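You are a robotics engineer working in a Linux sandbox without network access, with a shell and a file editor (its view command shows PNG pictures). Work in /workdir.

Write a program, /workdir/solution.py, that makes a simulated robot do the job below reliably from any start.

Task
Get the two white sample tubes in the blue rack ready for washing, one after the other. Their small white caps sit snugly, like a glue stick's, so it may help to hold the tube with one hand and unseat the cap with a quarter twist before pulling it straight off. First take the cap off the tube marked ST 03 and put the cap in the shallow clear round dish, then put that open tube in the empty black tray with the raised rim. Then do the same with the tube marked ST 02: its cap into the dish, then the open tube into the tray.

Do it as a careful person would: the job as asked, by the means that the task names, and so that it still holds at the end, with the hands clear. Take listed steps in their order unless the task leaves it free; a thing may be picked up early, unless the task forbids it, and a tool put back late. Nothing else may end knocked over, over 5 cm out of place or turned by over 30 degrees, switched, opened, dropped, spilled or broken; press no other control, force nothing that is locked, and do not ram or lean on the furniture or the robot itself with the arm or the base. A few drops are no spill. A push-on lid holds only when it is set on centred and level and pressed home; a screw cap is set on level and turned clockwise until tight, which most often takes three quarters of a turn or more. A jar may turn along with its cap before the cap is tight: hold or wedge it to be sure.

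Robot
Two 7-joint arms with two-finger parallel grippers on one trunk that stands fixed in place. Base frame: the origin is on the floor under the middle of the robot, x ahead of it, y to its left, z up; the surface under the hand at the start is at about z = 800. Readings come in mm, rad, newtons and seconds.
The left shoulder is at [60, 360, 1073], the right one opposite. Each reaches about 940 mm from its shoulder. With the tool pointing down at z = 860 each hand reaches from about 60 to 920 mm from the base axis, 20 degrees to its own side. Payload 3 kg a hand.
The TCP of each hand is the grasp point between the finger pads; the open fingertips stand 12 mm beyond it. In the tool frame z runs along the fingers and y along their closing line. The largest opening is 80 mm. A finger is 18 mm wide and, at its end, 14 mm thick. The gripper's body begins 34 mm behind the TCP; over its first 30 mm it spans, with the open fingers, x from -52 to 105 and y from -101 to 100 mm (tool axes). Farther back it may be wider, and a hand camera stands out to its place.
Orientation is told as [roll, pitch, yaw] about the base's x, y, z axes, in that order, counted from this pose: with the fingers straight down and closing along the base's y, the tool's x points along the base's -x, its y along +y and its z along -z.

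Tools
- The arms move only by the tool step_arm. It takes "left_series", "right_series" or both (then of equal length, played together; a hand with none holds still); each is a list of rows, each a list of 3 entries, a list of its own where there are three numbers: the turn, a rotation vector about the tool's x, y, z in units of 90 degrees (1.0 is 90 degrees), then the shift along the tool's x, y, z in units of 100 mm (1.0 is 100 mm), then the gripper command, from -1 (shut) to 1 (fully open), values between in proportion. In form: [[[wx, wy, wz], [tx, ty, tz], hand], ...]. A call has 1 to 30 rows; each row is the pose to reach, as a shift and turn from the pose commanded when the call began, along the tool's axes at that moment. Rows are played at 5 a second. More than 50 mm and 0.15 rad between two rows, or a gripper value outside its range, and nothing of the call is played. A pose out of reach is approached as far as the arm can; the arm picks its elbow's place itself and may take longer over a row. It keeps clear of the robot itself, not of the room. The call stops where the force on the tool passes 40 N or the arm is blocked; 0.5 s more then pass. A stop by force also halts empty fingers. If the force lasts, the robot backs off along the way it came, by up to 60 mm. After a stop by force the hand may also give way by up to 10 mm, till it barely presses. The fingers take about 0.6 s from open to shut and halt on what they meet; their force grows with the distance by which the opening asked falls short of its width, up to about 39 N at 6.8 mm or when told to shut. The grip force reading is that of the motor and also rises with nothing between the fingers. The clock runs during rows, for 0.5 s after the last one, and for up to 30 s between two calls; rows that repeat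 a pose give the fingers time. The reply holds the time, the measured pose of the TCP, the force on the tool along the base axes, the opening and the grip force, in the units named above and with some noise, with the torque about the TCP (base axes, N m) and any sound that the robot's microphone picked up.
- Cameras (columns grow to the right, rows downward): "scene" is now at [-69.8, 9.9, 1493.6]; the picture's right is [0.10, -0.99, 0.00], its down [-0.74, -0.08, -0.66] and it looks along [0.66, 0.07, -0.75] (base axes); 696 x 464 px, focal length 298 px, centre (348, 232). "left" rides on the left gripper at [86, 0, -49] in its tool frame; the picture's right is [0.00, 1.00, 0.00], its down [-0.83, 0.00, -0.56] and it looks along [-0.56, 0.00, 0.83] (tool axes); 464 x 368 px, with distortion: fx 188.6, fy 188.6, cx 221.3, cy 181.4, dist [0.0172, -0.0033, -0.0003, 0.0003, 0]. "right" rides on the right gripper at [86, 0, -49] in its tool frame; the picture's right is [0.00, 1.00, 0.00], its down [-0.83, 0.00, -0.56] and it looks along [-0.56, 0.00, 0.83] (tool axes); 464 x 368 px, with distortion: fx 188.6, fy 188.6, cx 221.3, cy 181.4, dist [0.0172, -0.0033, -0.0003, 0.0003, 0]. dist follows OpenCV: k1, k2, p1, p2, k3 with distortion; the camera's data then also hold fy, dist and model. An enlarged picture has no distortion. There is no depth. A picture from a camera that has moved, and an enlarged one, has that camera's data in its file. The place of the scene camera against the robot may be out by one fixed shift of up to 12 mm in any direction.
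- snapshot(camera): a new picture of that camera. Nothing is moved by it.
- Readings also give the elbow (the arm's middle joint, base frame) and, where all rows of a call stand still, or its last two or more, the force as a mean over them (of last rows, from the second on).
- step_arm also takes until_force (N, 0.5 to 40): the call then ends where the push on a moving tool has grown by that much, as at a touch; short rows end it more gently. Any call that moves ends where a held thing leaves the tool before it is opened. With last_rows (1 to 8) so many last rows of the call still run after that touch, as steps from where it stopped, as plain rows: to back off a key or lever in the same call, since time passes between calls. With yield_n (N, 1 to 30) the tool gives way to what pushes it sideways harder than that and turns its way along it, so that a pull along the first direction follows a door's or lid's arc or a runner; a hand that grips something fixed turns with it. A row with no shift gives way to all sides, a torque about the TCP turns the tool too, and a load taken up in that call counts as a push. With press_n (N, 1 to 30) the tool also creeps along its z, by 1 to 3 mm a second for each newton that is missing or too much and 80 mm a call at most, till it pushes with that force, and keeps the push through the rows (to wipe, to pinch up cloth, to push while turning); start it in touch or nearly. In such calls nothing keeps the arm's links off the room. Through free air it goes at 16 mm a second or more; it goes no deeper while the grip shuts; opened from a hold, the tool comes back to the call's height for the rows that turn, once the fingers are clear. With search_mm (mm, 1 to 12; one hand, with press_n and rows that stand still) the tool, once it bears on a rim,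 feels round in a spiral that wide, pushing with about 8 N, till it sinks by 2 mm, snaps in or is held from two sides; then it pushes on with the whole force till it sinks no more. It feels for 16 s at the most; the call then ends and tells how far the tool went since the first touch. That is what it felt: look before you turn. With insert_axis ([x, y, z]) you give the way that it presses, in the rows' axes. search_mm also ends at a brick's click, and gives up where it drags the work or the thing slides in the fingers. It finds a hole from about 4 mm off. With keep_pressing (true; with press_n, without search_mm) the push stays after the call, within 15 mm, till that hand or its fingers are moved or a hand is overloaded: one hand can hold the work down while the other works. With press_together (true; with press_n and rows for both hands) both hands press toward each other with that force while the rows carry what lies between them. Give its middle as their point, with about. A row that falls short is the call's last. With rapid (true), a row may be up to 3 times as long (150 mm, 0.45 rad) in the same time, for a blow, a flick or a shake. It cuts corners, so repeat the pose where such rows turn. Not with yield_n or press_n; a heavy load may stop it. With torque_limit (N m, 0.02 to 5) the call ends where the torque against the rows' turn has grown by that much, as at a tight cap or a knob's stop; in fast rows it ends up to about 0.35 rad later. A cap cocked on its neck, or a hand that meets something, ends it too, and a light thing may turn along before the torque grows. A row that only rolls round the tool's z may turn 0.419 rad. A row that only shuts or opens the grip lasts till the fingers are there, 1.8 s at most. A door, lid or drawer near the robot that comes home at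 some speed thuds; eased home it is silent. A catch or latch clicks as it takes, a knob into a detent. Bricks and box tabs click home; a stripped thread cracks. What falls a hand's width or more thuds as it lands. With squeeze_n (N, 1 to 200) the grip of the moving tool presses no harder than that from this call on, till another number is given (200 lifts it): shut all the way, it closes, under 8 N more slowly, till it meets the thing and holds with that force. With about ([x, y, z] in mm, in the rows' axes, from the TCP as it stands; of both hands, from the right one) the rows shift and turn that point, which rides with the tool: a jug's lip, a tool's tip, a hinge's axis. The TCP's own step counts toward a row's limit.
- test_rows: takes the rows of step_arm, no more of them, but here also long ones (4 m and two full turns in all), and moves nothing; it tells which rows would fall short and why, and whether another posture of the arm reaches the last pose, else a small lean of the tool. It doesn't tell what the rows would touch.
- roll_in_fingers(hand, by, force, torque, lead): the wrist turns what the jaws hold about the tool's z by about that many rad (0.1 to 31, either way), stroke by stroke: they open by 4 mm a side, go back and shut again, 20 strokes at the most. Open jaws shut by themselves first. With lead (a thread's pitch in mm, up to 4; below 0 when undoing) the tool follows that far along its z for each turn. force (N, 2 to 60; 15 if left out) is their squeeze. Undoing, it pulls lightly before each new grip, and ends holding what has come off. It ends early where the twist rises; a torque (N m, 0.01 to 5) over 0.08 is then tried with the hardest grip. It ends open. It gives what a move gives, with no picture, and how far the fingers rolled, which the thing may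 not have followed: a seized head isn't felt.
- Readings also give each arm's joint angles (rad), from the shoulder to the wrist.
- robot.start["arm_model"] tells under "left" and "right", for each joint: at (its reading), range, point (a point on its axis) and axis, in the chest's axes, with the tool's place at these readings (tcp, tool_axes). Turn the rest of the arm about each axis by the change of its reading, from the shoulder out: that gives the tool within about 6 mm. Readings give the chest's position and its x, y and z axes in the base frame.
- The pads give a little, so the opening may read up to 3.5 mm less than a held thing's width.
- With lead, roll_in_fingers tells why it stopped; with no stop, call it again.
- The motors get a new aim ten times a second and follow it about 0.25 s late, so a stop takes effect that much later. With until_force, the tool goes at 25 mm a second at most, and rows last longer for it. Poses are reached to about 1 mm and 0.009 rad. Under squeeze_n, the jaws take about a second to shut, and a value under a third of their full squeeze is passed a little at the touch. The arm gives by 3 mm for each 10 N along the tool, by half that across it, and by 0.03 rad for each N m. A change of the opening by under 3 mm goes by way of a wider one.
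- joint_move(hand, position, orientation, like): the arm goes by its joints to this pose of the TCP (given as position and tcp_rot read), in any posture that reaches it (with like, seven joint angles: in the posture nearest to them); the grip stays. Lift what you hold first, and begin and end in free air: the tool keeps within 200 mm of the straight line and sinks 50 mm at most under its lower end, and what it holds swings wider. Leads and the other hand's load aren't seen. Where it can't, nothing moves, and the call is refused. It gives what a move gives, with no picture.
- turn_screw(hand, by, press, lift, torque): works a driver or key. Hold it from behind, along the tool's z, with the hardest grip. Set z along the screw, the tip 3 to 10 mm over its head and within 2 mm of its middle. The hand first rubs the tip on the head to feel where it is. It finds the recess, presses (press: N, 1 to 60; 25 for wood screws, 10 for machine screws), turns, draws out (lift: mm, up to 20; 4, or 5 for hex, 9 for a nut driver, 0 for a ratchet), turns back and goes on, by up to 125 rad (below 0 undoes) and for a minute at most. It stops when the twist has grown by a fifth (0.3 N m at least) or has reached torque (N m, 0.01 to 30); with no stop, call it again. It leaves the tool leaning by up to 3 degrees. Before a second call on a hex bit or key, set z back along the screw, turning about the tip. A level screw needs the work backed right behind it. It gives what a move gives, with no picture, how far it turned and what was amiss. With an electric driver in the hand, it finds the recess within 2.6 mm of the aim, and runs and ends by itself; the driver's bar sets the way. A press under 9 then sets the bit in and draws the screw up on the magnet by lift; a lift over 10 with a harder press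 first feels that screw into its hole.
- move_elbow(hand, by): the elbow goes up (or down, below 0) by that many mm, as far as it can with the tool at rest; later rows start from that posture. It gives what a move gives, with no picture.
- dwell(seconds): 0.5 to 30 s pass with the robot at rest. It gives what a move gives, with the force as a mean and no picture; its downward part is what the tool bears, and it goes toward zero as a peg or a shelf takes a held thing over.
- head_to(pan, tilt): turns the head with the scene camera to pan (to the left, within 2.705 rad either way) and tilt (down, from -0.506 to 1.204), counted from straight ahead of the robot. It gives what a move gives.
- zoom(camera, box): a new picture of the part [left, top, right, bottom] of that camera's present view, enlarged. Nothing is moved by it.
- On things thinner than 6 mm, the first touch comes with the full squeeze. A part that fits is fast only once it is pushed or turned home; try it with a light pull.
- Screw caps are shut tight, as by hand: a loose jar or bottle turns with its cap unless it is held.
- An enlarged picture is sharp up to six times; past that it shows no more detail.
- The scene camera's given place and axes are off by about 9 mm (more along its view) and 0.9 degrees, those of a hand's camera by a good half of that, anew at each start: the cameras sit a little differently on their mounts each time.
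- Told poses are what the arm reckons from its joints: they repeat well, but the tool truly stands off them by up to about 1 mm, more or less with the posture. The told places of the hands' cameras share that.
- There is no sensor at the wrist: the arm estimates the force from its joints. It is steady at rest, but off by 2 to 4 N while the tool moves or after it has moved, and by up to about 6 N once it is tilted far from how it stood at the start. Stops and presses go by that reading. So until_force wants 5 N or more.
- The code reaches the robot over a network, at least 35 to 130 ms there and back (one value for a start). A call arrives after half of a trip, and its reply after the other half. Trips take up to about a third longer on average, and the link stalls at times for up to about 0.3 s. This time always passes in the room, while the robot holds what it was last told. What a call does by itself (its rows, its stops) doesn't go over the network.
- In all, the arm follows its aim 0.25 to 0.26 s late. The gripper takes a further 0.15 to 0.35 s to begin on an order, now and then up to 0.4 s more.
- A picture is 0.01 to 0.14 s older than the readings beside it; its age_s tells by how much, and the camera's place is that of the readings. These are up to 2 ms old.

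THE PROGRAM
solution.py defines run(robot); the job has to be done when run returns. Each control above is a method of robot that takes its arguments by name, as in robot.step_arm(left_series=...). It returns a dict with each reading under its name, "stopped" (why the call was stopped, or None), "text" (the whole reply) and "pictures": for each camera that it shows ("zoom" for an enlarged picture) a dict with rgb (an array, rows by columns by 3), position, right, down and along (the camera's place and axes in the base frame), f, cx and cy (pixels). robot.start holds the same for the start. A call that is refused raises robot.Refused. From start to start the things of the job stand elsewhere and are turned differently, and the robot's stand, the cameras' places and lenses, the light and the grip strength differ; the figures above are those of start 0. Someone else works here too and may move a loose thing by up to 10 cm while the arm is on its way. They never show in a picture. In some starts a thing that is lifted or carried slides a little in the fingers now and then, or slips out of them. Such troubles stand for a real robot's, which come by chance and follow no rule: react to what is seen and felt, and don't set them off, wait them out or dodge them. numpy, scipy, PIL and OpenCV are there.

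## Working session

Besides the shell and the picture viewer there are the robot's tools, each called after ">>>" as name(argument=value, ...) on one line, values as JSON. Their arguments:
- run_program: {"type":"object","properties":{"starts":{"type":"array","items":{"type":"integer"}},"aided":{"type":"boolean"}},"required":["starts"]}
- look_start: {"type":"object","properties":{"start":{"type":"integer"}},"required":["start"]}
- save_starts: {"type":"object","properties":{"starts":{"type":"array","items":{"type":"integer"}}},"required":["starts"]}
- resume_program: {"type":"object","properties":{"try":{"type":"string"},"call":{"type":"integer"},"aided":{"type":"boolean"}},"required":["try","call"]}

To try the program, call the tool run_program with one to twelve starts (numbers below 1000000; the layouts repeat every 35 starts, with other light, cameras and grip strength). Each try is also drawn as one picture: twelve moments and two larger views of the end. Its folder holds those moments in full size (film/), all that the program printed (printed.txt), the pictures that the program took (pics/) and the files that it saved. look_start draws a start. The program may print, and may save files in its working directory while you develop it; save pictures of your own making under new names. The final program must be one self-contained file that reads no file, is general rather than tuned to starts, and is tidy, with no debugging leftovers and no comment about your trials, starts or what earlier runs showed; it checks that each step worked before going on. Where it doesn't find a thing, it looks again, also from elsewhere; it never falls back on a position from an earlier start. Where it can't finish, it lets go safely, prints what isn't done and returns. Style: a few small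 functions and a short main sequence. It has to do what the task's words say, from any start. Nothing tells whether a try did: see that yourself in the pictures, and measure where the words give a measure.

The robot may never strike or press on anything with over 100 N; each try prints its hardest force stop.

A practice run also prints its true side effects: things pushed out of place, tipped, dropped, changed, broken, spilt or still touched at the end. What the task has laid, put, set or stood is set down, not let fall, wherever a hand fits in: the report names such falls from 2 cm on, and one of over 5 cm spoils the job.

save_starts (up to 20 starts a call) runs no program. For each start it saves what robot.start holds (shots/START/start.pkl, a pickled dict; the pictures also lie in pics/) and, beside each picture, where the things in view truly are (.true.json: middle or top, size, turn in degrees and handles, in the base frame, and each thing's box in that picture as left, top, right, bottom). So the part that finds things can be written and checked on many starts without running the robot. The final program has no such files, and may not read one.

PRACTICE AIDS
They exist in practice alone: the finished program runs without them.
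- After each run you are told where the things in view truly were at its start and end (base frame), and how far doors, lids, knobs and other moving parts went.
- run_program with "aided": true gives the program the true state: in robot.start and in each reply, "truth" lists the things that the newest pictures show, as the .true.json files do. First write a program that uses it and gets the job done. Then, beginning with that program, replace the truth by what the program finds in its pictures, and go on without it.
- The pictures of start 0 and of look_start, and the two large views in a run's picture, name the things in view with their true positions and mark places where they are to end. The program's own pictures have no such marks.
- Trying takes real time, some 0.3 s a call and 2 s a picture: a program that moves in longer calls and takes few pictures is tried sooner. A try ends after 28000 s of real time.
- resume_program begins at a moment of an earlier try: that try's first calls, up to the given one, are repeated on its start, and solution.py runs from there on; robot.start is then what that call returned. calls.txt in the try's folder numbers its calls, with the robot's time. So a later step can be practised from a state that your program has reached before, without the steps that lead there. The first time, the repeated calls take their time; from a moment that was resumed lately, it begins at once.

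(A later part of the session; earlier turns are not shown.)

>>> run_program(starts=[79,82,85,86,88,89], aided=true)

```text
start 79: the program ran to its end; ended at 266 s after 214 calls; force stops 0; side effects: none; picture: runs/035_start79/film.png
truly, at the start (base frame, mm): sample tube middle [634.0, -164.0, 903.0], turned -105.0 degrees; petri dish middle [599.0, -325.0, 807.0], turned 36.0 degrees; black tube tray top [418.0, 160.0, 802.0], turned -94.0 degrees; sample tube middle [634.0, -98.0, 903.0], turned -80.0 degrees; tube cap middle [634.0, -164.0, 995.0], turned -105.0 degrees; tube cap middle [634.0, -98.0, 995.0], turned -80.0 degrees; black tube tray middle [418.0, 160.0, 812.0], turned -94.0 degrees; crust crumb middle [619.0, 287.0, 804.0], turned -37.0 degrees; crust crumb middle [684.0, 298.0, 804.0], turned 28.0 degrees; tester power switch middle [836.0, -303.0, 891.0], turned to -0.0 degrees (shut 0.0, open 18.0); blue tube rack middle [630.0, -65.0, 819.0], turned -90.0 degrees
truly, at the end (base frame, mm): sample tube middle [421.0, 192.0, 817.0], turned -93.0 degrees; petri dish middle [599.0, -325.0, 807.0], turned 36.0 degrees; black tube tray top [418.0, 160.0, 802.0], turned -94.0 degrees; sample tube middle [417.0, 127.0, 817.0], turned -96.0 degrees; tube cap middle [589.0, -321.0, 813.0], turned -135.0 degrees; tube cap middle [607.0, -342.0, 813.0], turned 25.0 degrees; crust crumb middle [684.0, 298.0, 804.0], turned 28.0 degrees; black tube tray middle [418.0, 160.0, 812.0], turned -94.0 degrees
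truly, parts that move: tester power switch turns from 0 (shut) to 18 (open) degrees: -0 at the start, -0 to -0 on the way, -0 at the end; green test button slides from 0 (shut) to 4 (open) mm: -0 at the start, -0 to -0 on the way, -0 at the end; tester lid turns from 0 (shut) to 100 (open) degrees: -0 at the start, -0 to -0 on the way, -0 at the end; vent valve turns from 0 (shut) to 90 (open) degrees: 0 at the start, 0 to 0 on the way, 0 at the end

start 82: the program ran to its end; ended at 254 s after 215 calls; force stops 0; side effects: none; picture: runs/035_start82/film.png
truly, at the start (base frame, mm): sample tube middle [634.0, -164.0, 903.0], turned -105.0 degrees; petri dish middle [507.0, -497.0, 807.0], turned -37.0 degrees; black tube tray top [418.0, 238.0, 802.0], turned 97.0 degrees; sample tube middle [634.0, -98.0, 903.0], turned -80.0 degrees; tube cap middle [634.0, -164.0, 995.0], turned -105.0 degrees; tube cap middle [634.0, -98.0, 995.0], turned -80.0 degrees; crust crumb middle [619.0, 287.0, 804.0], turned -37.0 degrees; crust crumb middle [684.0, 298.0, 804.0], turned 28.0 degrees; black tube tray middle [418.0, 238.0, 812.0], turned 97.0 degrees
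truly, at the end (base frame, mm): sample tube middle [414.0, 270.0, 817.0], turned -82.0 degrees; petri dish middle [506.0, -496.0, 807.0], turned -37.0 degrees; black tube tray top [418.0, 238.0, 802.0], turned 97.0 degrees; sample tube middle [421.0, 204.0, 817.0], turned -85.0 degrees; black tube tray middle [418.0, 238.0, 812.0], turned 97.0 degrees; tube cap middle [494.0, -493.0, 812.0], turned -137.0 degrees; tube cap middle [531.0, -491.0, 815.0], turned -164.0 degrees
truly, parts that move: tester power switch turns from 0 (shut) to 18 (open) degrees: -0 at the start, -0 to -0 on the way, -0 at the end; green test button slides from 0 (shut) to 4 (open) mm: -0 at the start, -0 to -0 on the way, -0 at the end; vent valve turns from 0 (shut) to 90 (open) degrees: 0 at the start, 0 to 0 on the way, 0 at the end; tester lid turns from 0 (shut) to 100 (open) degrees: -0 at the start, -0 to -0 on the way, -0 at the end; bench scale tare button slides from 0 (shut) to 2 (open) mm: -0 at the start, -0 to -0 on the way, -0 at the end

start 85: the program ran to its end; ended at 316 s after 267 calls; force stops 0; side effects: tube/cap on the floor; picture: runs/035_start85/film.png
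truly, at the start (base frame, mm): sample tube middle [734.0, -164.0, 903.0], turned -105.0 degrees; petri dish middle [583.0, -291.0, 807.0], turned 21.0 degrees; black tube tray top [510.0, 249.0, 802.0], turned 40.0 degrees; sample tube middle [734.0, -98.0, 903.0], turned -80.0 degrees; tube cap middle [734.0, -164.0, 995.0], turned -105.0 degrees; tube cap middle [734.0, -98.0, 995.0], turned -80.0 degrees; black tube tray middle [510.0, 249.0, 812.0], turned 40.0 degrees
truly, at the end (base frame, mm): sample tube middle [536.0, 275.0, 817.0], turned 41.0 degrees; petri dish middle [583.0, -291.0, 807.0], turned 21.0 degrees; black tube tray top [510.0, 249.0, 802.0], turned 40.0 degrees; sample tube middle [734.0, -98.0, 903.0], turned -72.0 degrees; black tube tray middle [510.0, 249.0, 812.0], turned 40.0 degrees; tube cap middle [572.0, -287.0, 812.0], turned -135.0 degrees
truly, parts that move: tester power switch turns from 0 (shut) to 18 (open) degrees: -0 at the start, -0 to -0 on the way, -0 at the end; green test button slides from 0 (shut) to 4 (open) mm: -0 at the start, -0 to -0 on the way, -0 at the end; tester lid turns from 0 (shut) to 100 (open) degrees: -0 at the start, -0 to -0 on the way, -0 at the end; vent valve turns from 0 (shut) to 90 (open) degrees: 0 at the start, 0 to 0 on the way, 0 at the end; bench scale tare button slides from 0 (shut) to 2 (open) mm: -0 at the start, -0 to -0 on the way, -0 at the end
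Stopped: the cap fell and could not be picked up. Not done: put the cap of ST 02 in the dish; put ST 02 in the tray

start 86: the program ran to its end; ended at 355 s after 262 calls; force stops 0; side effects: tube tray was pushed out of place; tube tray is still touched; picture: runs/035_start86/film.png
truly, at the start (base frame, mm): sample tube middle [684.0, -164.0, 903.0], turned -105.0 degrees; petri dish middle [729.0, -335.0, 807.0], turned -176.0 degrees; black tube tray top [459.0, 148.0, 802.0], turned 79.0 degrees; sample tube middle [684.0, -98.0, 903.0], turned -80.0 degrees; tube cap middle [684.0, -164.0, 995.0], turned -105.0 degrees; tube cap middle [684.0, -98.0, 995.0], turned -80.0 degrees; black tube tray middle [459.0, 148.0, 812.0], turned 79.0 degrees
truly, at the end (base frame, mm): sample tube middle [627.0, 85.0, 814.0], turned -86.0 degrees; petri dish middle [729.0, -335.0, 807.0], turned -176.0 degrees; black tube tray top [552.0, 361.0, 1163.0], turned -176.0 degrees; sample tube middle [685.0, -99.0, 903.0], turned -80.0 degrees; black tube tray middle [552.0, 360.0, 1173.0], turned -176.0 degrees; tube cap middle [685.0, -99.0, 995.0], turned -80.0 degrees; crust crumb middle [707.0, 415.0, 804.0], turned -38.0 degrees
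truly, parts that move: tester power switch turns from 0 (shut) to 18 (open) degrees: -0 at the start, -0 to -0 on the way, -0 at the end; green test button slides from 0 (shut) to 4 (open) mm: -0 at the start, -0 to -0 on the way, -0 at the end; tester lid turns from 0 (shut) to 100 (open) degrees: -0 at the start, -0 to -0 on the way, -0 at the end; vent valve turns from 0 (shut) to 90 (open) degrees: 0 at the start, 0 to 0 on the way, 0 at the end; near front castor brake turns from 0 (shut) to 22 (open) degrees: -0 at the start, -0 to -0 on the way, -0 at the end; near front castor fork turns from 0 (shut) to 360 (open) degrees: 0 at the start, 0 to 0 on the way, 0 at the end
Stopped: the tray is not found. Not done: put ST 03 in the tray; take the cap off ST 02; put the cap of ST 02 in the dish; put ST 02 in the tray

start 88: the program ran to its end; ended at 352 s after 292 calls; force stops 0; side effects: tube/cap on the floor; tube/cap was dropped, not set down; picture: runs/035_start88/film.png
truly, at the start (base frame, mm): sample tube middle [734.0, -114.0, 903.0], turned -105.0 degrees; petri dish middle [471.0, -368.0, 807.0], turned 12.0 degrees; black tube tray top [508.0, 372.0, 802.0], turned -102.0 degrees; sample tube middle [734.0, -48.0, 903.0], turned -80.0 degrees; tube cap middle [734.0, -114.0, 995.0], turned -105.0 degrees; tube cap middle [734.0, -48.0, 995.0], turned -80.0 degrees; crust crumb middle [719.0, 337.0, 804.0], turned -37.0 degrees; crust crumb middle [784.0, 348.0, 804.0], turned 28.0 degrees; black tube tray middle [508.0, 372.0, 812.0], turned -102.0 degrees; blue tube rack middle [730.0, -15.0, 819.0], turned -90.0 degrees
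truly, at the end (base frame, mm): sample tube middle [516.0, 412.0, 817.0], turned 77.0 degrees; petri dish middle [471.0, -368.0, 807.0], turned 12.0 degrees; black tube tray top [508.0, 372.0, 802.0], turned -102.0 degrees; sample tube middle [735.0, -50.0, 903.0], turned -75.0 degrees; black tube tray middle [508.0, 372.0, 812.0], turned -102.0 degrees; tube cap middle [459.0, -363.0, 812.0], turned -135.0 degrees
truly, parts that move: tester power switch turns from 0 (shut) to 18 (open) degrees: -0 at the start, -0 to -0 on the way, -0 at the end; green test button slides from 0 (shut) to 4 (open) mm: -0 at the start, -0 to -0 on the way, -0 at the end; vent valve turns from 0 (shut) to 90 (open) degrees: 0 at the start, 0 to 0 on the way, 0 at the end; tester lid turns from 0 (shut) to 100 (open) degrees: -0 at the start, -0 to -0 on the way, -0 at the end; bench scale tare button slides from 0 (shut) to 2 (open) mm: -0 at the start, -0 to -0 on the way, -0 at the end
Stopped: the cap fell and could not be picked up. Not done: put the cap of ST 02 in the dish; put ST 02 in the tray

start 89: the program ran to its end; ended at 298 s after 256 calls; force stops 0; side effects: none; picture: runs/035_start89/film.png
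truly, at the start (base frame, mm): sample tube middle [734.0, -214.0, 903.0], turned -105.0 degrees; petri dish middle [578.0, -338.0, 807.0], turned 16.0 degrees; black tube tray top [536.0, 74.0, 802.0], turned 11.0 degrees; sample tube middle [734.0, -148.0, 903.0], turned -80.0 degrees; tube cap middle [734.0, -214.0, 995.0], turned -105.0 degrees; black tube tray middle [536.0, 74.0, 812.0], turned 11.0 degrees; tube cap middle [734.0, -148.0, 995.0], turned -80.0 degrees
truly, at the end (base frame, mm): sample tube middle [496.0, 66.0, 817.0], turned 14.0 degrees; petri dish middle [577.0, -339.0, 807.0], turned 17.0 degrees; black tube tray top [536.0, 74.0, 802.0], turned 11.0 degrees; sample tube middle [568.0, 81.0, 817.0], turned 10.0 degrees; tube cap middle [564.0, -336.0, 812.0], turned -135.0 degrees; tube cap middle [587.0, -339.0, 815.0], turned 0.0 degrees
truly, parts that move: tester power switch turns from 0 (shut) to 18 (open) degrees: -0 at the start, -0 to -0 on the way, -0 at the end; green test button slides from 0 (shut) to 4 (open) mm: -0 at the start, -0 to -0 on the way, -0 at the end; tester lid turns from 0 (shut) to 100 (open) degrees: -0 at the start, -0 to -0 on the way, -0 at the end; vent valve turns from 0 (shut) to 90 (open) degrees: 0 at the start, 0 to 0 on the way, 0 at the end
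```

```bash
cd /workdir && python sm.py 035 | cut -c1-230
```

```text
== 035_start79 g 40.0  tubes [-32, 1]z817 [33, 1]z817 caps r11z813t0 r19z813t0 moved rack5 dish0 tray0  
      #171 TROUBLE injected drop [ 595.7 -321.8 1059.6]
      #172 208.8 right put_cap/fingers  [596.0, -321.6, 1060.0] F [0.2, 0.7, 0.3] w 29.8 0.0   heard:thud
      #174 TROUBLE left the tool
== 035_start82 g 34.7  tubes [32, 0]z817 [-34, 1]z817 caps r12z812t0 r25z815t90 moved rack6 dish1 tray0  
      #172 TROUBLE injected drop [ 504.2 -493.  1061.8]
      #173 201.7 right put_cap/fingers  [504.2, -492.8, 1061.9] F [0.1, 0.1, -0.4] w 30.6 0.0   heard:thud
      #175 TROUBLE left the tool
== 035_start85 g 37.0  tubes [37, 3]z817 [-51, -410]z903 caps r68z1067t5 r12z812t0 moved rack1 dish0 tray0  Stopped: the cap fell and could not be picked up. Not done: put the cap of ST 02 in the dish; put ST 02 in the tray
      #171 TROUBLE injected drop [ 623.8 -236.6 1060.7]
      #172 203.1 right put_cap/fingers  [624.0, -236.0, 1061.5] F [1.4, -0.6, 1.1] w 30.1 0.0   heard:thud
      #173 203.9 right put_cap  [623.9, -236.3, 1080.7] F [2.3, 0.6, 2.0] w 30.1 0.1   heard:thud
      #174 TROUBLE left the tool
      #191 TROUBLE the cap fell and could not be picked up
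      #209 TROUBLE the cap fell and could not be picked up
      #229 273.1 right put_cap/pick_up_cap/lower  [574.4, -286.2, 826.1] F [2.3, 0.2, 2.8] w 43.8 0.1  STOP  9 (right hand): the force on the tool changed by as much as was ask
      #229 TROUBLE the right hand met something on its way down
      #247 TROUBLE the cap fell and could not be picked up
      #265 TROUBLE the cap fell and could not be picked up
== 035_start86 g 31.8  tubes [-56, 280]z814 [-101, 467]z903 caps r240z995t0 r12z813t0 moved rack2 dish0 tray429  Stopped: the tray is not found. Not done: put ST 03 in the tray; take the cap off ST 02; put the cap of ST 02 in the 
      #135 TROUBLE the tube is not seen lying in the tray
      #176 TROUBLE the tube is not seen lying in the tray
      #205 256.1 left take_tube/pick_up_tube/rise  [478.5, 175.4, 1036.0] F [-0.4, 1.2, -0.4] w 0.0 25.1  STOP  7 (left hand): the held thing left the tool; the commanded pose 
      #205 TROUBLE stopped in row 7 (left hand): the held thing left the tool; the commanded pose is now the measured one
      #240 312.4 left take_tube/pick_up_tube/fingers  [531.5, 206.3, 1059.9] F [0.1, 0.2, 0.1] w 40.0 0.1   heard:thud
      #245 MOVED tray [454 141 813] -> [ 455  142 1055]
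      #246 MOVED tray [ 455  142 1055] -> [ 684  130 1053]
      #248 MOVED tray [ 684  130 1053] -> [ 877  582 1052]
      #249 TROUBLE the tube fell and could not be picked up
      #250 MOVED tray [ 877  582 1052] -> [ 552  360 1173]
      #256 TROUBLE the tray is not found
      #262 TROUBLE the tray is not found
== 035_start88 g 22.6  tubes [-41, 0]z817 [366, 310]z903 caps r29z1067t4 r13z812t0 moved rack4 dish0 tray0  Stopped: the cap fell and could not be picked up. Not done: put the cap of ST 02 in the dish; put ST 02 in the tray
      #110 TROUBLE refused joint_move it found no way there; nothing moved [587.0, 29.75, 1060.0]
      #170 TROUBLE injected drop [ 488.2 -344.7 1060. ]
      #171 203.2 right put_cap/fingers  [488.7, -344.3, 1059.9] F [-0.9, 1.0, -0.4] w 30.0 0.0   heard:thud, thud, thud
      #172 203.9 right put_cap  [489.1, -344.6, 1079.7] F [-0.4, 0.4, 0.1] w 30.0 0.2   heard:thud, thud
      #173 TROUBLE left the tool
      #199 TROUBLE the cap fell and could not be picked up
      #217 TROUBLE the cap fell and could not be picked up
      #244 TROUBLE the cap fell and could not be picked up
      #272 TROUBLE the cap fell and could not be picked up
      #289 TROUBLE the cap fell and could not be picked up
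== 035_start89 g 38.1  tubes [-41, 0]z817 [33, 1]z817 caps r13z812t0 r10z815t90 moved rack6 dish1 tray0  
      #173 TROUBLE injected drop [ 625.6 -283.  1059.1]
      #174 194.5 right put_cap/fingers  [624.7, -283.9, 1059.4] F [0.7, -0.2, 1.8] w 29.6 0.1   heard:thud
      #176 TROUBLE left the tool
      #202 235.0 right put_cap/lower_cap/lower  [592.3, -338.3, 828.3] F [-0.5, -1.5, 1.9] w 16.6 38.1  STOP  9 (right hand): the force on the tool changed by as much as was as
      #202 TROUBLE the right hand met something on its way down
```

```bash
cd /workdir && cat main.py
```

```text
"""Uncap the sample tubes ST 03 and ST 02: each cap goes into the dish, each open tube into the tray.

Things are found by projecting simple models of them into the pictures and searching for the best
match. Lengths are in mm and angles in rad, in the base frame unless said otherwise.
"""
from functools import partial

import cv2
import numpy as np
from scipy import ndimage
from scipy.spatial.transform import Rotation

UP = np.array([0.0, 0.0, 1.0])
FINGERS_DOWN = np.diag([-1.0, 1.0, -1.0])
BENCH = 800.0
RACK, TRAY, TRAY_FLOOR = (270, 84, 8), (230, 160, 25), (224, 150)
SOCKET_PITCH = 66
DISH_RADIUS, DISH_RIM = 43.3, BENCH + 14
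STANDING, LYING = BENCH + 103, BENCH + 17  # height of a tube's middle
HOLD = BENCH + 92  # height at which a tube is held while its cap is taken off
CARRY = BENCH + 260  # height at which the hands travel
CAP_RADIUS, TUBE_RADIUS, TUBE_HALF = 11, 9.6, 95
NECK = (67.7, 82)  # the dark band's ends, above the tube's middle
GRIP_ABOVE_MIDDLE = 10
CAP_CONTRAST = 0.25
LEFT_SHOULDER, RIGHT_SHOULDER, REACH = np.array([60, 360, 0]), np.array([60, -360, 0]), 780
LEFT_HOME, RIGHT_HOME = np.array([470, 400, BENCH + 380]), np.array([480, -400, BENCH + 420])
LAST_FIGURES = {  # the pen stroke of each label's last figure
    "ST 03": [(3, 8), (7, 3), (14, 2), (21, 4), (22, 13), (11, 19), (23, 24), (23, 34), (14, 38), (6, 36), (2, 31)],
    "ST 02": [(3, 9), (7, 3), (14, 2), (21, 4), (23, 11), (19, 19), (6, 30), (2, 38), (25, 38)],
}


class Trouble(Exception):
    """A step did not work out."""


# ---------------------------------------------------------------- geometry

def grid(*axes):
    return np.stack(np.meshgrid(*axes, indexing="ij"), -1).astype(float)


def points(*axes):
    return grid(*axes).reshape(-1, len(axes))


def unit(vectors):
    return vectors / np.linalg.norm(vectors, axis=-1, keepdims=True)


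def heading(angles):
    return np.stack([np.cos(angles), np.sin(angles), np.zeros_like(angles)], -1)


def at(places, height):
    """The points at this height over places that begin with x and y."""
    return np.asarray(places)[..., :2] @ np.eye(2, 3) + height * UP


def distance(one, other):
    return np.linalg.norm((one - other)[..., :2], axis=-1)


def within(places, pose, size):
    """Whether places lie in the rectangle of this length and width at a pose (x, y, heading)."""
    return (abs((places - pose) @ turn("z", pose[2]))[..., :2] < np.divide(size, 2)).all(-1)


def turn(axis, angle):
    return Rotation.from_euler(axis, angle).as_matrix()


def down(yaw):
    """Tool axes with the fingers pointing down."""
    return turn("z", yaw) @ FINGERS_DOWN


def ahead(dip):
    """Tool axes with the fingers pointing ahead and the camera on top."""
    return turn("y", np.pi / 2 + dip) @ turn("z", np.pi)


def search(score, middle, reach, step, enough):
    """Coarse-to-fine search. Gives the best parameters and by how much their score exceeds enough."""
    reach, step = np.array(reach, float), np.array(step, float)
    bounds = middle - reach, middle + reach
    for _ in range(5):
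        trials = np.clip(middle + points(*[np.arange(-r, r + s / 2, s) for r, s in zip(reach, step)]), *bounds)
        scores = np.concatenate([score(part, step[0]) for part in np.array_split(trials, len(trials) // 2000 + 1)])
        middle, reach, step = trials[scores.argmax()], np.minimum(reach, 2 * step), step / 2
    return middle, scores.max() - enough


# ---------------------------------------------------------------- pictures

def pixels(pic, spots):
    ray = spots - pic["position"]
    depth = np.maximum(ray @ pic["along"], 1.0)
    x, y = ray @ pic["right"] / depth, ray @ pic["down"] / depth
    k1, k2 = pic.get("dist", (0, 0))[:2]
    r2 = np.minimum(x * x + y * y, 4)
    scale = pic["f"] * (1 + k1 * r2 + k2 * r2 * r2)
    return x * scale + pic["cx"], y * scale + pic["cy"]


def layered(pic):
    """The picture with log-scale layers in which light, white, black or blue things stand out."""
    log = np.log(cv2.GaussianBlur(np.float32(pic["rgb"]), (0, 0), 0.6) + 8)
    blue = log[..., 2] - log[..., 0]
    return dict(pic, light=log.mean(2), white=log.min(2) - 1.5 * np.ptp(log, axis=2),
                black=-2 * abs(blue - 0.2) - log[..., 0], blue=blue)


def photo(robot, camera, middle=None, reach=None):
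    """A new picture: the whole view, or enlarged to what lies within reach of a middle."""
    pic = robot.snapshot(camera=camera)["pictures"][camera]
    if middle is not None:
        corners = np.transpose(pixels(pic, middle + points(*[(-r, r) for r in reach])))
        low, high = np.maximum(corners.min(0), 0), np.minimum(corners.max(0), pic["rgb"].shape[1::-1])
        if (high - low).min() > 20:
            pic = robot.zoom(camera=camera, box=[int(v) for v in (*low, *high)])["pictures"]["zoom"]
    return layered(pic)


def sample(pic, layer, spots):
    """A layer's values where these points in space appear; NaN where they are out of sight."""
    u, v = pixels(pic, spots)
    return ndimage.map_coordinates(pic[layer], [v - 0.5, u - 0.5], order=1, cval=np.nan)


def contrast(pic, layer, edge, toward):
    """From -1 to 1: how clearly the layer steps up across these edge points, in this direction."""
    step = sample(pic, layer, edge + toward) - sample(pic, layer, edge - toward)
    return np.nan_to_num(np.tanh(1.2 * step)).mean(-1)


# ---------------------------------------------------------------- models of the things

def pad_score(pic, arm, shifts, slack):
    """How well the black finger pads match if the camera sits this far off, along the tool's axes."""
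    scores = []
    for side in (-1, 1):
        for x, y, z, out in (([8.75], [2, 4, 6, 8], [8.6], [0.6, 0, 0.8]), ([-8.75], [2, 4, 6], [-6], [-0.4, 0, -0.9]),
                             ([-8.75], [0.2], [-4, -2, 5, 7], [0, -side, 0]), ([8.75], [9.2], [-3, 1, 5], [0, side, 0])):
            edge = points(x, side * (arm.width / 2 + np.array(y)), z) - shifts[:, None]
            scores.append(contrast(pic, "light", arm.place(edge), arm.axes @ out * max(slack, 0.7)))
    return np.mean(scores, 0)


def outline_score(layer, size, pic, poses, slack):
    """How well a box that stands out in this layer is outlined at these poses (x, y, heading)."""
    scores, steps = [], np.linspace(-0.45, 0.45, 7)[:, None]
    for side in range(4):
        out = heading(poses[:, 2] + side * np.pi / 2)[:, None]
        edge = at(poses, BENCH)[:, None] + size[side % 2] / 2 * out + size[1 - side % 2] * steps * np.cross(UP, out)
        facing_away = ((pic["position"] - edge) * out).sum(-1, keepdims=True) < 0
        scores.append(contrast(pic, layer, edge + size[2] * UP * facing_away, -(2 + 0.6 * slack) * out))
    return np.mean(scores, 0)


def dish_score(pic, circles, _):
    """The clear dish shows only by its rim, a thin dark circle (x, y, radius) on an otherwise plain ground."""
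    middles, spokes, rings = at(circles, DISH_RIM)[:, None], heading(np.arange(32) * np.pi / 16), []
    for radii in (circles[:, 2, None, None], circles[:, 2, None, None] + 10):
        inner, *rim, outer = [sample(pic, "light", middles + (radii + r) * spokes) for r in (-3.2, -1.2, 0, 1.2, 3.2)]
        rings.append(np.nan_to_num(np.clip((np.minimum(inner, outer) - np.min(rim, 0)) / 0.13, 0, 1)).mean(1))
    return rings[0] - rings[1]


def cap_score(pic, middles, slack):
    """A cap is a white spot of its own size, or a white ring if it lies open side up."""
    level = heading(np.arange(16) * np.pi / 8)
    facing = unit(np.cross(level @ [pic["right"], pic["down"], pic["along"]], (middles - pic["position"])[:, None]))
    core, inside, outside = [sample(pic, "white", middles[:, None] + r * facing) for r in (4, 8.5, 15 + slack)]
    ring = np.maximum(*[sample(pic, "white", middles[:, None] + r * level + 7 * UP) for r in (8.7, 10)])
    white = np.maximum(np.percentile(np.c_[core, inside], 8, 1), np.percentile(ring, 8, 1))
    return np.nan_to_num(white - np.percentile(outside, 70, 1))


def tube_frames(pic, middles, axes):
    """For each tube its axes: from foot to mouth, across the view, and toward the camera."""
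    axes = np.broadcast_to(axes, middles.shape)
    across = unit(np.cross(axes, pic["position"] - middles))
    return np.stack([axes, across, np.cross(across, axes)], 1)


def neck_score(pic, middles, axes, slack):
    """Matches the dark neck between a tube's white body and its white mouth or cap."""
    frames, scores = tube_frames(pic, middles, axes), []
    for height, white_side in zip(NECK, (-1, 1)):
        edge = middles[:, None] + [[height, -5, 7], [height, 0, 8.5], [height, 5, 7]] @ frames
        scores += [contrast(pic, "light", edge, white_side * gap * frames[:, :1]) for gap in (max(slack, 1), 7)]
    return np.mean(scores, 0)


def tube_score(pic, middles, axes, slack):
    """Matches the neck and the two sides of the white body."""
    frames, scores = tube_frames(pic, middles, axes), [neck_score(pic, middles, axes, slack)]
    for side in (-1, 1):
        edge = middles[:, None] + points(np.arange(0, 65, 8), [TUBE_RADIUS * side], [0]) @ frames
        scores.append(contrast(pic, "white", edge, -side * max(slack, 0.5) * frames[:, 1:2]))
    return np.mean(scores, 0)


def band_score(pic, middles, axes):
    """Matches the neck from close up, where it may have a highlight: most of it is darker than body and mouth."""
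    frames = tube_frames(pic, middles, axes)
    patch = points(np.arange(0, 10, 3), np.arange(-6, 7, 2), [7])
    body, neck, mouth = [sample(pic, "light", middles[:, None] + (patch + [height, 0, 0]) @ frames)
                         for height in (NECK[0] - 12, NECK[0] + 2, NECK[1] + 2)]
    white = np.minimum(np.percentile(body, 15, 1), np.percentile(mouth, 15, 1))
    return np.nan_to_num(np.tanh(3 * (white - np.percentile(neck, 60, 1))))


def is_capped(pic, tube):
    """Whether a standing tube's top has the outline of a cap rather than that of the narrower mouth."""
    across, scores = unit(np.cross(UP, pic["position"] - tube)), []
    for radius, top in ((10.5, 100), (8, 95.5)):
        sides = [contrast(pic, "white", tube + side * radius * across + points([0], [0], [88, 91, 94]), -side * across)
                 for side in (-1, 1)]
        scores.append(sum(sides) + 2 * contrast(pic, "white", tube + top * UP + np.outer([-4, 0, 4], across), -2 * UP))
    return scores[0] > scores[1]


def read_mark(pic, tube):
    """The mark whose last figure is most like that on this standing tube's label."""
    angle, height = grid(np.arange(-1.2, 1.2, 0.25 / TUBE_RADIUS), np.arange(37, 53, 0.25)).transpose(2, 0, 1)
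    x, y, _ = pic["position"] - tube
    surface = tube + TUBE_RADIUS * heading(np.arctan2(y, x) + angle) + height[..., None] * UP
    label = np.nan_to_num(sample(pic, "light", surface))
    ink, match = np.float32(np.percentile(label, 90, axis=1, keepdims=True) - label), {}
    for mark, stroke in LAST_FIGURES.items():
        figure = cv2.polylines(np.zeros((46, 33), np.float32), [np.int32(stroke) + 3], False, 1.0, 4)
        match[mark] = cv2.matchTemplate(ink, figure, cv2.TM_CCOEFF_NORMED).max()
    return max(match, key=match.get)


# Each fit gives the best place within reach, and a margin that is above zero if the thing is seen there.

def fit_rack(pic, near, reach):
    return search(partial(outline_score, "blue", RACK, pic), at(near, 0), (reach, reach, 1.8), (12, 12, 0.15), 0.26)


def fit_tray(pic, near, reach, *more_pics):
    def score(poses, slack):
        return np.mean([outline_score("black", TRAY, view, poses, slack) for view in (pic, *more_pics)], 0)
    return search(score, at(near, 0), (reach, reach, 1.8), (10, 10, 0.12), 0.36)


def fit_dish(pic, near, reach, radius_error=0, enough=0.48):
    circle, margin = search(partial(dish_score, pic), at(near, DISH_RADIUS), (reach, reach, radius_error),
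                            (2.5, 2.5, 2), enough)
    return at(circle, DISH_RIM), margin


def fit_cap(pic, near, reach):
    return search(partial(cap_score, pic), at(near, BENCH + 11), (reach, reach, 0), (2, 2, 1), CAP_CONTRAST)


def fit_standing(pics, near, reach):
    def score(middles, slack):
        return np.mean([tube_score(pic, middles, UP, slack) for pic in pics], 0)
    return search(score, at(near, STANDING), (reach, reach, 4), (4, 4, 4), 0.36)


def fit_leaning(pics, seat, others):
    """Fits a tube that leans in its socket (x and y of its middle, then of its foot), clear of the others."""
    def score(poses, slack):
        middles = at(poses, STANDING + 2)
        axes = unit(middles - at(poses[:, 2:], LYING))
        scores = np.min([tube_score(pic, middles, axes, slack) for pic in pics], 0)
        return scores - sum(distance(middles + NECK[1] * axes, other) < 17 for other in others)
    return search(score, np.tile(seat[:2], 2), (40, 40, 8, 8), (2, 2, 4, 4), 0.27)


def fit_lying(pic, near, reach, others):
    """Fits a lying tube (x, y, heading of its mouth) that is none of the others."""
    def score(poses, slack):
        scores = tube_score(pic, at(poses, LYING), heading(poses[:, 2]) - 0.06 * UP, slack + 1.5)
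        for other in others:
            scores -= within(poses, other, (160, 36)) & (abs(np.sin(poses[:, 2] - other[2])) < 0.3)
        return scores
    return search(score, at(near, 0), (reach, reach, 3.3), (4, 4, 0.08), 0.55)


def fit_held(pic, arm):
    """Fits the middle of the tube in the fingers, along the tool's axes; it may have slid toward its foot."""
    def score(middles, slack):
        slide = abs(middles[:, 0] + GRIP_ABOVE_MIDDLE)
        return band_score(pic, arm.place(middles), arm.axes[:, 0]) - 0.0025 * slack * slide
    return search(score, np.array([-32, 0, -2]), (38, 0, 6), (2, 1, 2), 0.4)


def caps_in(pic, dish):
    spots = dish + points(np.arange(-33, 34, 1.5), np.arange(-33, 34, 1.5), [0])
    spots = spots[np.linalg.norm(spots - dish, axis=1) < DISH_RADIUS - 8]
    scores, caps = cap_score(pic, spots, 0), []
    while scores.max() > CAP_CONTRAST:
        caps.append(spots[scores.argmax()])
        scores[np.linalg.norm(spots - caps[-1], axis=1) < 17] = 0
    return caps


def new_white_spots(before, now, shoulder):
    """The four places in an arm's reach that have turned white most clearly between two scene pictures."""
    spots = grid(np.arange(300, 900, 4), np.arange(-650, 600, 4), [BENCH + 12])[:, :, 0]
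    old, new = [np.nan_to_num(sample(pic, "white", spots)) for pic in (before, now)]
    gain = new - np.maximum(ndimage.maximum_filter(old, 5), np.median(old))
    gain = ndimage.uniform_filter(np.maximum(gain, 0), 5) * (distance(spots, shoulder) < REACH)
    for _ in range(4):
        best = spots[np.unravel_index(gain.argmax(), gain.shape)]
        gain[distance(spots, best) < 70] = 0
        yield best


def plan_release(dish, caps, tubes):
    """The spot in the dish and the hand's axes that keep clear of the rim, the other cap and the tubes."""
    plans = points(np.arange(-20, 21, 2), np.arange(-20, 21, 2), np.linspace(-1.6, 1.6, 33))
< truncated lines 321-461 >
....head_to(pan=pan, tilt=0.85)
        return photo(self.robot, "scene")

    def survey(self, name, fit, enlarge=False):
        """Finds a thing with the scene camera, looking ahead first and then to either side."""
        for pan, ys in ((0.0, (-420, -140, 140, 420)), (-0.6, (-650, -400)), (0.6, (400, 650))):
            pic = self.overview(pan)
            fits = [fit(photo(self.robot, "scene", tile, (190, 190, 0)) if enlarge else pic, tile, 140)
                    for tile in points((440, 720), ys, [BENCH])]
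            place, margin = max(fits, key=lambda found: found[1])
            if margin > 0:
                self.places[name] = place
                return place
        raise Trouble(f"the {name} is not found")

    def find_dish(self):
        self.survey("dish", partial(fit_dish, radius_error=2, enough=0.62), enlarge=True)

    def face_rack(self):
        """Brings the left hand before the rack. Gives the rack's middle and axes."""
        rack = self.survey("rack", fit_rack)
        self.left.jump(self.stage(), ahead(0.5), [0.9, 0.1, -0.1, 2.3, -1.7, 0.8, -0.9])
        self.left.fingers(50)
        rack, margin = fit_rack(self.left.look(), rack, 144)
        if margin < 0:
            raise Trouble("the rack is not where it was seen")
        self.places["rack"] = rack
        return at(rack, STANDING), turn("z", rack[2] % np.pi)

    def views_of(self, middle, half_width, back, sides):
        views = []
        for side in sides:
            self.left.move(at(middle, BENCH + 120) + [-back, side, 0], ahead(0), step=30)
            views.append(self.left.look(at(middle, BENCH + 140), (20, half_width, 70)))
        return views

    def inspect(self, near):
        """Looks closely for a standing tube. Gives its middle, or None if there is none, and the views."""
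        views = self.views_of(near, 30, 85, (65, -20))
        tube, margin = fit_standing(views, near, 20)
        return tube if min(margin, fit_standing(views[-1:], tube, 0)[1]) > 0 else None, views

    def read_labels(self):
        rack, axes = self.face_rack()
        views = self.views_of(rack, 135, 125, (70, -70))
        first, _ = fit_standing(views, rack, 130)
        fits = [fit_standing(views, first + n * SOCKET_PITCH * axes[:, 0], 12) for n in range(-3, 4)]
        looks = [self.inspect(tube) for tube, margin in fits[::-1] if margin > 0]
        self.standing = {read_mark(views[-1], tube): tube for tube, views in looks if tube is not None}
        self.seats = {mark: (tube - rack) @ axes for mark, tube in self.standing.items()}
        if len(self.seats) < len(LAST_FIGURES):
            raise Trouble("the two labels are not found")

    def stand_up(self, middle, foot):
        """Rights a tube that leans in its socket, holding it so lightly that it can swivel in the fingers."""
        left, grip = self.left, at(foot + 1.3 * (middle - foot), STANDING + 28)
        left.fingers(40)
        left.move(np.r_[left.position[0], grip[1:]], step=12)
        left.move(grip, step=12)
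        left.fingers(0, squeeze=4)
        left.move(at(foot, grip[2] + 3), step=4)
        left.fingers(50)
        left.move(left.position - [85, 0, 0], step=12)

    def find_tube(self, mark):
        """Brings the left hand before a tube's seat. Only a tube that has been taken out may be missing there."""
        rack, axes = self.face_rack()
        seat = rack + axes @ self.seats[mark]
        tube, views = self.inspect(seat)
        if tube is None:
            pose, margin = fit_leaning(views, seat, [place for name, place in self.standing.items() if name != mark])
            if margin > 0:
                self.stand_up(pose[:2], pose[2:])
                raise Trouble("the tube leans in its socket")
            if mark in self.standing:
                raise Trouble("the tube is not where it was seen")
        else:
            self.standing[mark] = tube
        return tube, views[-1]

    def grip_tube(self, tube, height, dip):
        self.left.move(at(tube, height) - [3.5, 0, 0], ahead(dip), step=12)
        self.left.fingers(0)
        if not 14 < self.left.width < 24:
            self.left.fingers(50)
            raise Trouble("the fingers did not close on the tube")

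    def twist_off(self, tube):
        """Grips the cap aslant, which gives the pads a purchase on it, twists it and pulls it straight up."""
        right, aslant = self.right, down(0.3) @ turn("x", 0.21)
        right.fingers(50)
        right.move(at(tube, BENCH + 330) - [0, 50, 0], down(0.3))
        right.move(at(tube, BENCH + 250), aslant)
        right.move(at(tube, BENCH + 188), aslant, step=12)
        right.fingers(0)
        right.play(0 * UP, 1.67 * UP, 16)
        for pull in [20] + [3] * 16:
            right.play(pull * UP, 0 * UP, min(pull, 10))
            if right.force[2] > -8:
                return right.rise()
        raise Trouble("the cap does not come off")

    def release_tube(self):
        """Lets go with the tube back down in its socket. Rising before backing away keeps it from following a pad."""
        left = self.left
        left.move(at(left.position, HOLD), step=3, until_force=8)
        left.fingers(50)
        left.move(left.position + 20 * UP, step=4)

    def uncap(self, mark):
        self.bench_before = self.bench_before or self.overview()
        tube, view = self.find_tube(mark)
        if is_capped(view, tube):
            self.grip_tube(tube, HOLD, 0.04)
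            try:
                self.twist_off(tube)
                if not self.right.holding:
                    raise Trouble("the cap is not in the fingers")
            except Trouble:
                self.right.fingers(50)
                raise
            finally:
                self.release_tube()

    def pick_up_cap(self):
        right = self.right
        for spot in new_white_spots(self.bench_before, self.overview(), RIGHT_SHOULDER):
            _, axes = plan_release(spot, [], self.standing.values())
            right.move(at(spot, CARRY), axes)
            cap, margin = fit_cap(right.look(spot, (110, 110, 0)), spot, 66)
            if margin > 0 and not within(cap, self.places["rack"], RACK[:2]):
                right.fingers(44)
                right.move(at(cap, CARRY), axes)
                right.lower(at(cap, BENCH + 80), axes, 5)
                cap, _ = fit_cap(right.look(), cap, 24)
                right.lower(at(cap, BENCH + 15), axes, 5)
                right.fingers(0)
                right.rise()
                if right.holding:
                    return
        raise Trouble("the cap fell and could not be picked up")

    def look_into_dish(self):
        """Finds the dish from above, following it if it has moved. Gives its place and the caps in it."""
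        right = self.right
        for _ in range(3):
            dish = self.places["dish"]
            right.rise()
            right.move(at(dish, CARRY), plan_release(dish, [], self.standing.values())[1])
            pic = right.look(dish, (170, 170, 0))
            dish, margin = fit_dish(pic, dish, 130)
            if margin > 0:
                self.places["dish"] = dish
                return dish, caps_in(pic, dish)
            self.find_dish()
        raise Trouble("the dish is not where it was seen")

    def lower_cap(self):
        """Brings the held cap down on a free spot in the dish."""
        right = self.right
        dish, caps = self.look_into_dish()
        spot, axes = plan_release(dish, caps[:self.caps_done], self.standing.values())
        right.move(at(spot, CARRY), axes)
        right.move(at(spot, BENCH + 100), axes, step=25)
        close, margin = fit_dish(right.look(), dish, 12)
        if margin < 0 or distance(close, dish) > 10:
            raise Trouble("the dish has moved")
        right.lower(at(spot + close - dish, BENCH + 18), axes, 7)

    def release_cap(self):
        """Opens the fingers, and stays low in the dish for as long as the light cap clings to a pad."""
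        right = self.right
        held = right.edges_between_fingers()[6:-6, 16:-16]
        right.fingers(31)
        right.rise(right.position[2] + 6)
        for _ in range(20):
            if cv2.matchTemplate(right.edges_between_fingers(), held, cv2.TM_CCOEFF_NORMED).max() < 0.55:
                break
            self.robot.dwell(seconds=5)
        right.move(right.position + 25 * UP, step=5)
        right.rise()

    def cap_arrived(self):
        return len(self.look_into_dish()[1]) > self.caps_done

    def put_cap(self):
        self.park_left()
        if not self.right.holding and not self.cap_arrived():
            self.pick_up_cap()
        if self.right.holding:
            self.lower_cap()
            self.release_cap()
        if not self.cap_arrived():
            raise Trouble("the cap is not seen in the dish")
        self.caps_done, self.bench_before = self.caps_done + 1, None

    def swing_over(self, pose, period):
        """Brings the left hand over a pose (x, y, heading); its yaw is that heading, give or take the period."""
        bearing = np.arctan2(pose[1] - LEFT_SHOULDER[1], pose[0] - LEFT_SHOULDER[0])
        yaw = bearing - 3.3 + (pose[2] - bearing + 3.3) % period
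        posture = [-bearing, -0.1, 0, 2.2, 0, 1, yaw - bearing]
        self.left.jump(at(pose, CARRY) - 25 * heading(yaw), down(yaw), posture)
        return yaw

    def pick_up_tube(self):
        left = self.left
        for spot in new_white_spots(self.bench_before, self.overview(), LEFT_SHOULDER):
            self.swing_over(at(spot, -1.5), np.pi)
            tube, margin = fit_lying(left.look(), spot, 90, self.laid)
            if margin > 0:
                yaw = self.swing_over(tube + np.pi * UP, 2 * np.pi)
                tube, _ = fit_lying(left.look(), tube, 16, self.laid)
                grip = at(tube, LYING) + GRIP_ABOVE_MIDDLE * heading(tube[2])
                left.fingers(40)
                left.move(at(grip, CARRY))
                left.lower(grip, down(yaw) @ turn("y", -0.06), 30)
                left.fingers(0)
                left.rise()
                if left.holding:
                    return
        raise Trouble("the tube fell and could not be picked up")

    def take_tube(self, mark):
        left = self.left
        self.bench_before = self.bench_before or self.overview()
        tube, _ = self.find_tube(mark)
        if tube is None:
            return self.pick_up_tube()
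        self.grip_tube(tube, STANDING + GRIP_ABOVE_MIDDLE, 0)
        del self.standing[mark]
        left.move(at(left.position, CARRY), step=15)
        self.leave_rack()

    def look_past_tube(self):
        """A picture from the left hand in which the held tube is blanked out of the black layer."""
        pic = self.left.look()
        outline = self.left.place(np.array([[-100, -15, 0], [-100, 15, 0], [110, 12, 0], [110, -12, 0]]))
        cv2.fillConvexPoly(pic["black"], np.int32(np.transpose(pixels(pic, outline))), np.nan)
        return pic

    def over_tray(self, tray):
        """Finds the tray from one side, where the held tube does not hide it, and once more from low above it."""
        left = self.left
        yaw = self.swing_over(tray, np.pi)
        across = heading(yaw + np.pi / 2)
        left.move(at(tray, CARRY + 20) - 20 * heading(yaw) + across * np.copysign(150, across @ (LEFT_HOME - tray)))
        far = self.look_past_tube()
        tray, margin = fit_tray(far, tray, 140)
        if margin > 0:
            yaw += (tray[2] - yaw + np.pi / 2) % np.pi - np.pi / 2
            for height in (CARRY, BENCH + 120):
                left.move(at(tray, height) - 25 * heading(yaw), down(yaw), step=25)
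            close = self.look_past_tube()
            if fit_tray(close, tray, 10)[1] > 0:
                return fit_tray(close, tray, 10, far)[0], yaw, close
        raise Trouble("the tray is not where it was seen")

    def lay_tube(self, tray):
        """Lays the held tube lengthwise in a free half of the tray. Gives the tray's pose and that half's middle."""
        left = self.left
        tray, yaw, pic = self.over_tray(tray)
        axes, across = down(yaw) @ turn("y", -0.05), heading(yaw + np.pi / 2)
        side = tray - self.places["rack"] if self.free_side is None else self.free_side
        lane = across * np.copysign(33, across @ side)
        middle, margin = fit_held(pic, left)
        along = middle[0] if margin > 0 else -NECK[0]  # the neck is hidden once it has slid between the pads
        goal = at(tray, LYING - 3) + lane - along * axes[:, 0]
        left.move(goal + 70 * UP, axes)
        if not left.holding:
            raise Trouble("the tube slipped out of the fingers")
        left.lower(goal, axes, 17, touch=12)  # firmly enough to level a tube that hangs askew in the fingers
        left.fingers(32)
        left.rise()
        return tray, lane

    def put_tube(self, mark):
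        tray = self.survey("tray", fit_tray)
        if not self.left.holding:
            self.take_tube(mark)
        tray, lane = self.lay_tube(tray)
        pic = self.left.look()
        tray, tray_margin = fit_tray(pic, tray, 120)
        tube, margin = fit_lying(pic, tray + lane, 90, [tray - lane for _ in self.laid])
        ends = tube + np.outer([-TUBE_HALF, TUBE_HALF], heading(tube[2]))
        if min(margin, tray_margin) < 0 or not within(ends, tray, TRAY_FLOOR).all():
            raise Trouble("the tube is not seen lying in the tray")
        self.laid, self.free_side, self.bench_before = self.laid + [tube], tray - tube, None

    def finish(self):
        """Sets down whatever is still held and takes both hands clear."""
        self.park()
        for arm in (self.right, self.left):
            if arm.holding:
                arm.lower(at(arm.position, BENCH + 15), arm.axes, np.inf)
                arm.fingers(40)
        self.park()

    def attempt(self, step, *args):
        """Runs a step, which looks afresh each time, until it works. Gives the last trouble if it never does."""
        for _ in range(6):
            try:
                return step(*args)
            except (Trouble, self.robot.Refused) as trouble:
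                last = str(trouble)
        return last


def run(robot):
    job = Job(robot)
    steps = [("check the left camera", job.left.calibrate), ("check the right camera", job.right.calibrate),
             ("find the dish", job.find_dish), ("read the labels", job.read_labels)]
    for mark in ("ST 03", "ST 02"):
        steps += [(f"take the cap off {mark}", partial(job.uncap, mark)),
                  (f"put the cap of {mark} in the dish", job.put_cap),
                  (f"put {mark} in the tray", partial(job.put_tube, mark))]
    for index, (_, step) in enumerate(steps):
        trouble = job.attempt(step)
        if trouble:
            print(f"Stopped: {trouble}. Not done:", "; ".join(name for name, _ in steps[index:]))
            break
    if job.attempt(job.finish):
        print("Not done: take the hands clear")
```

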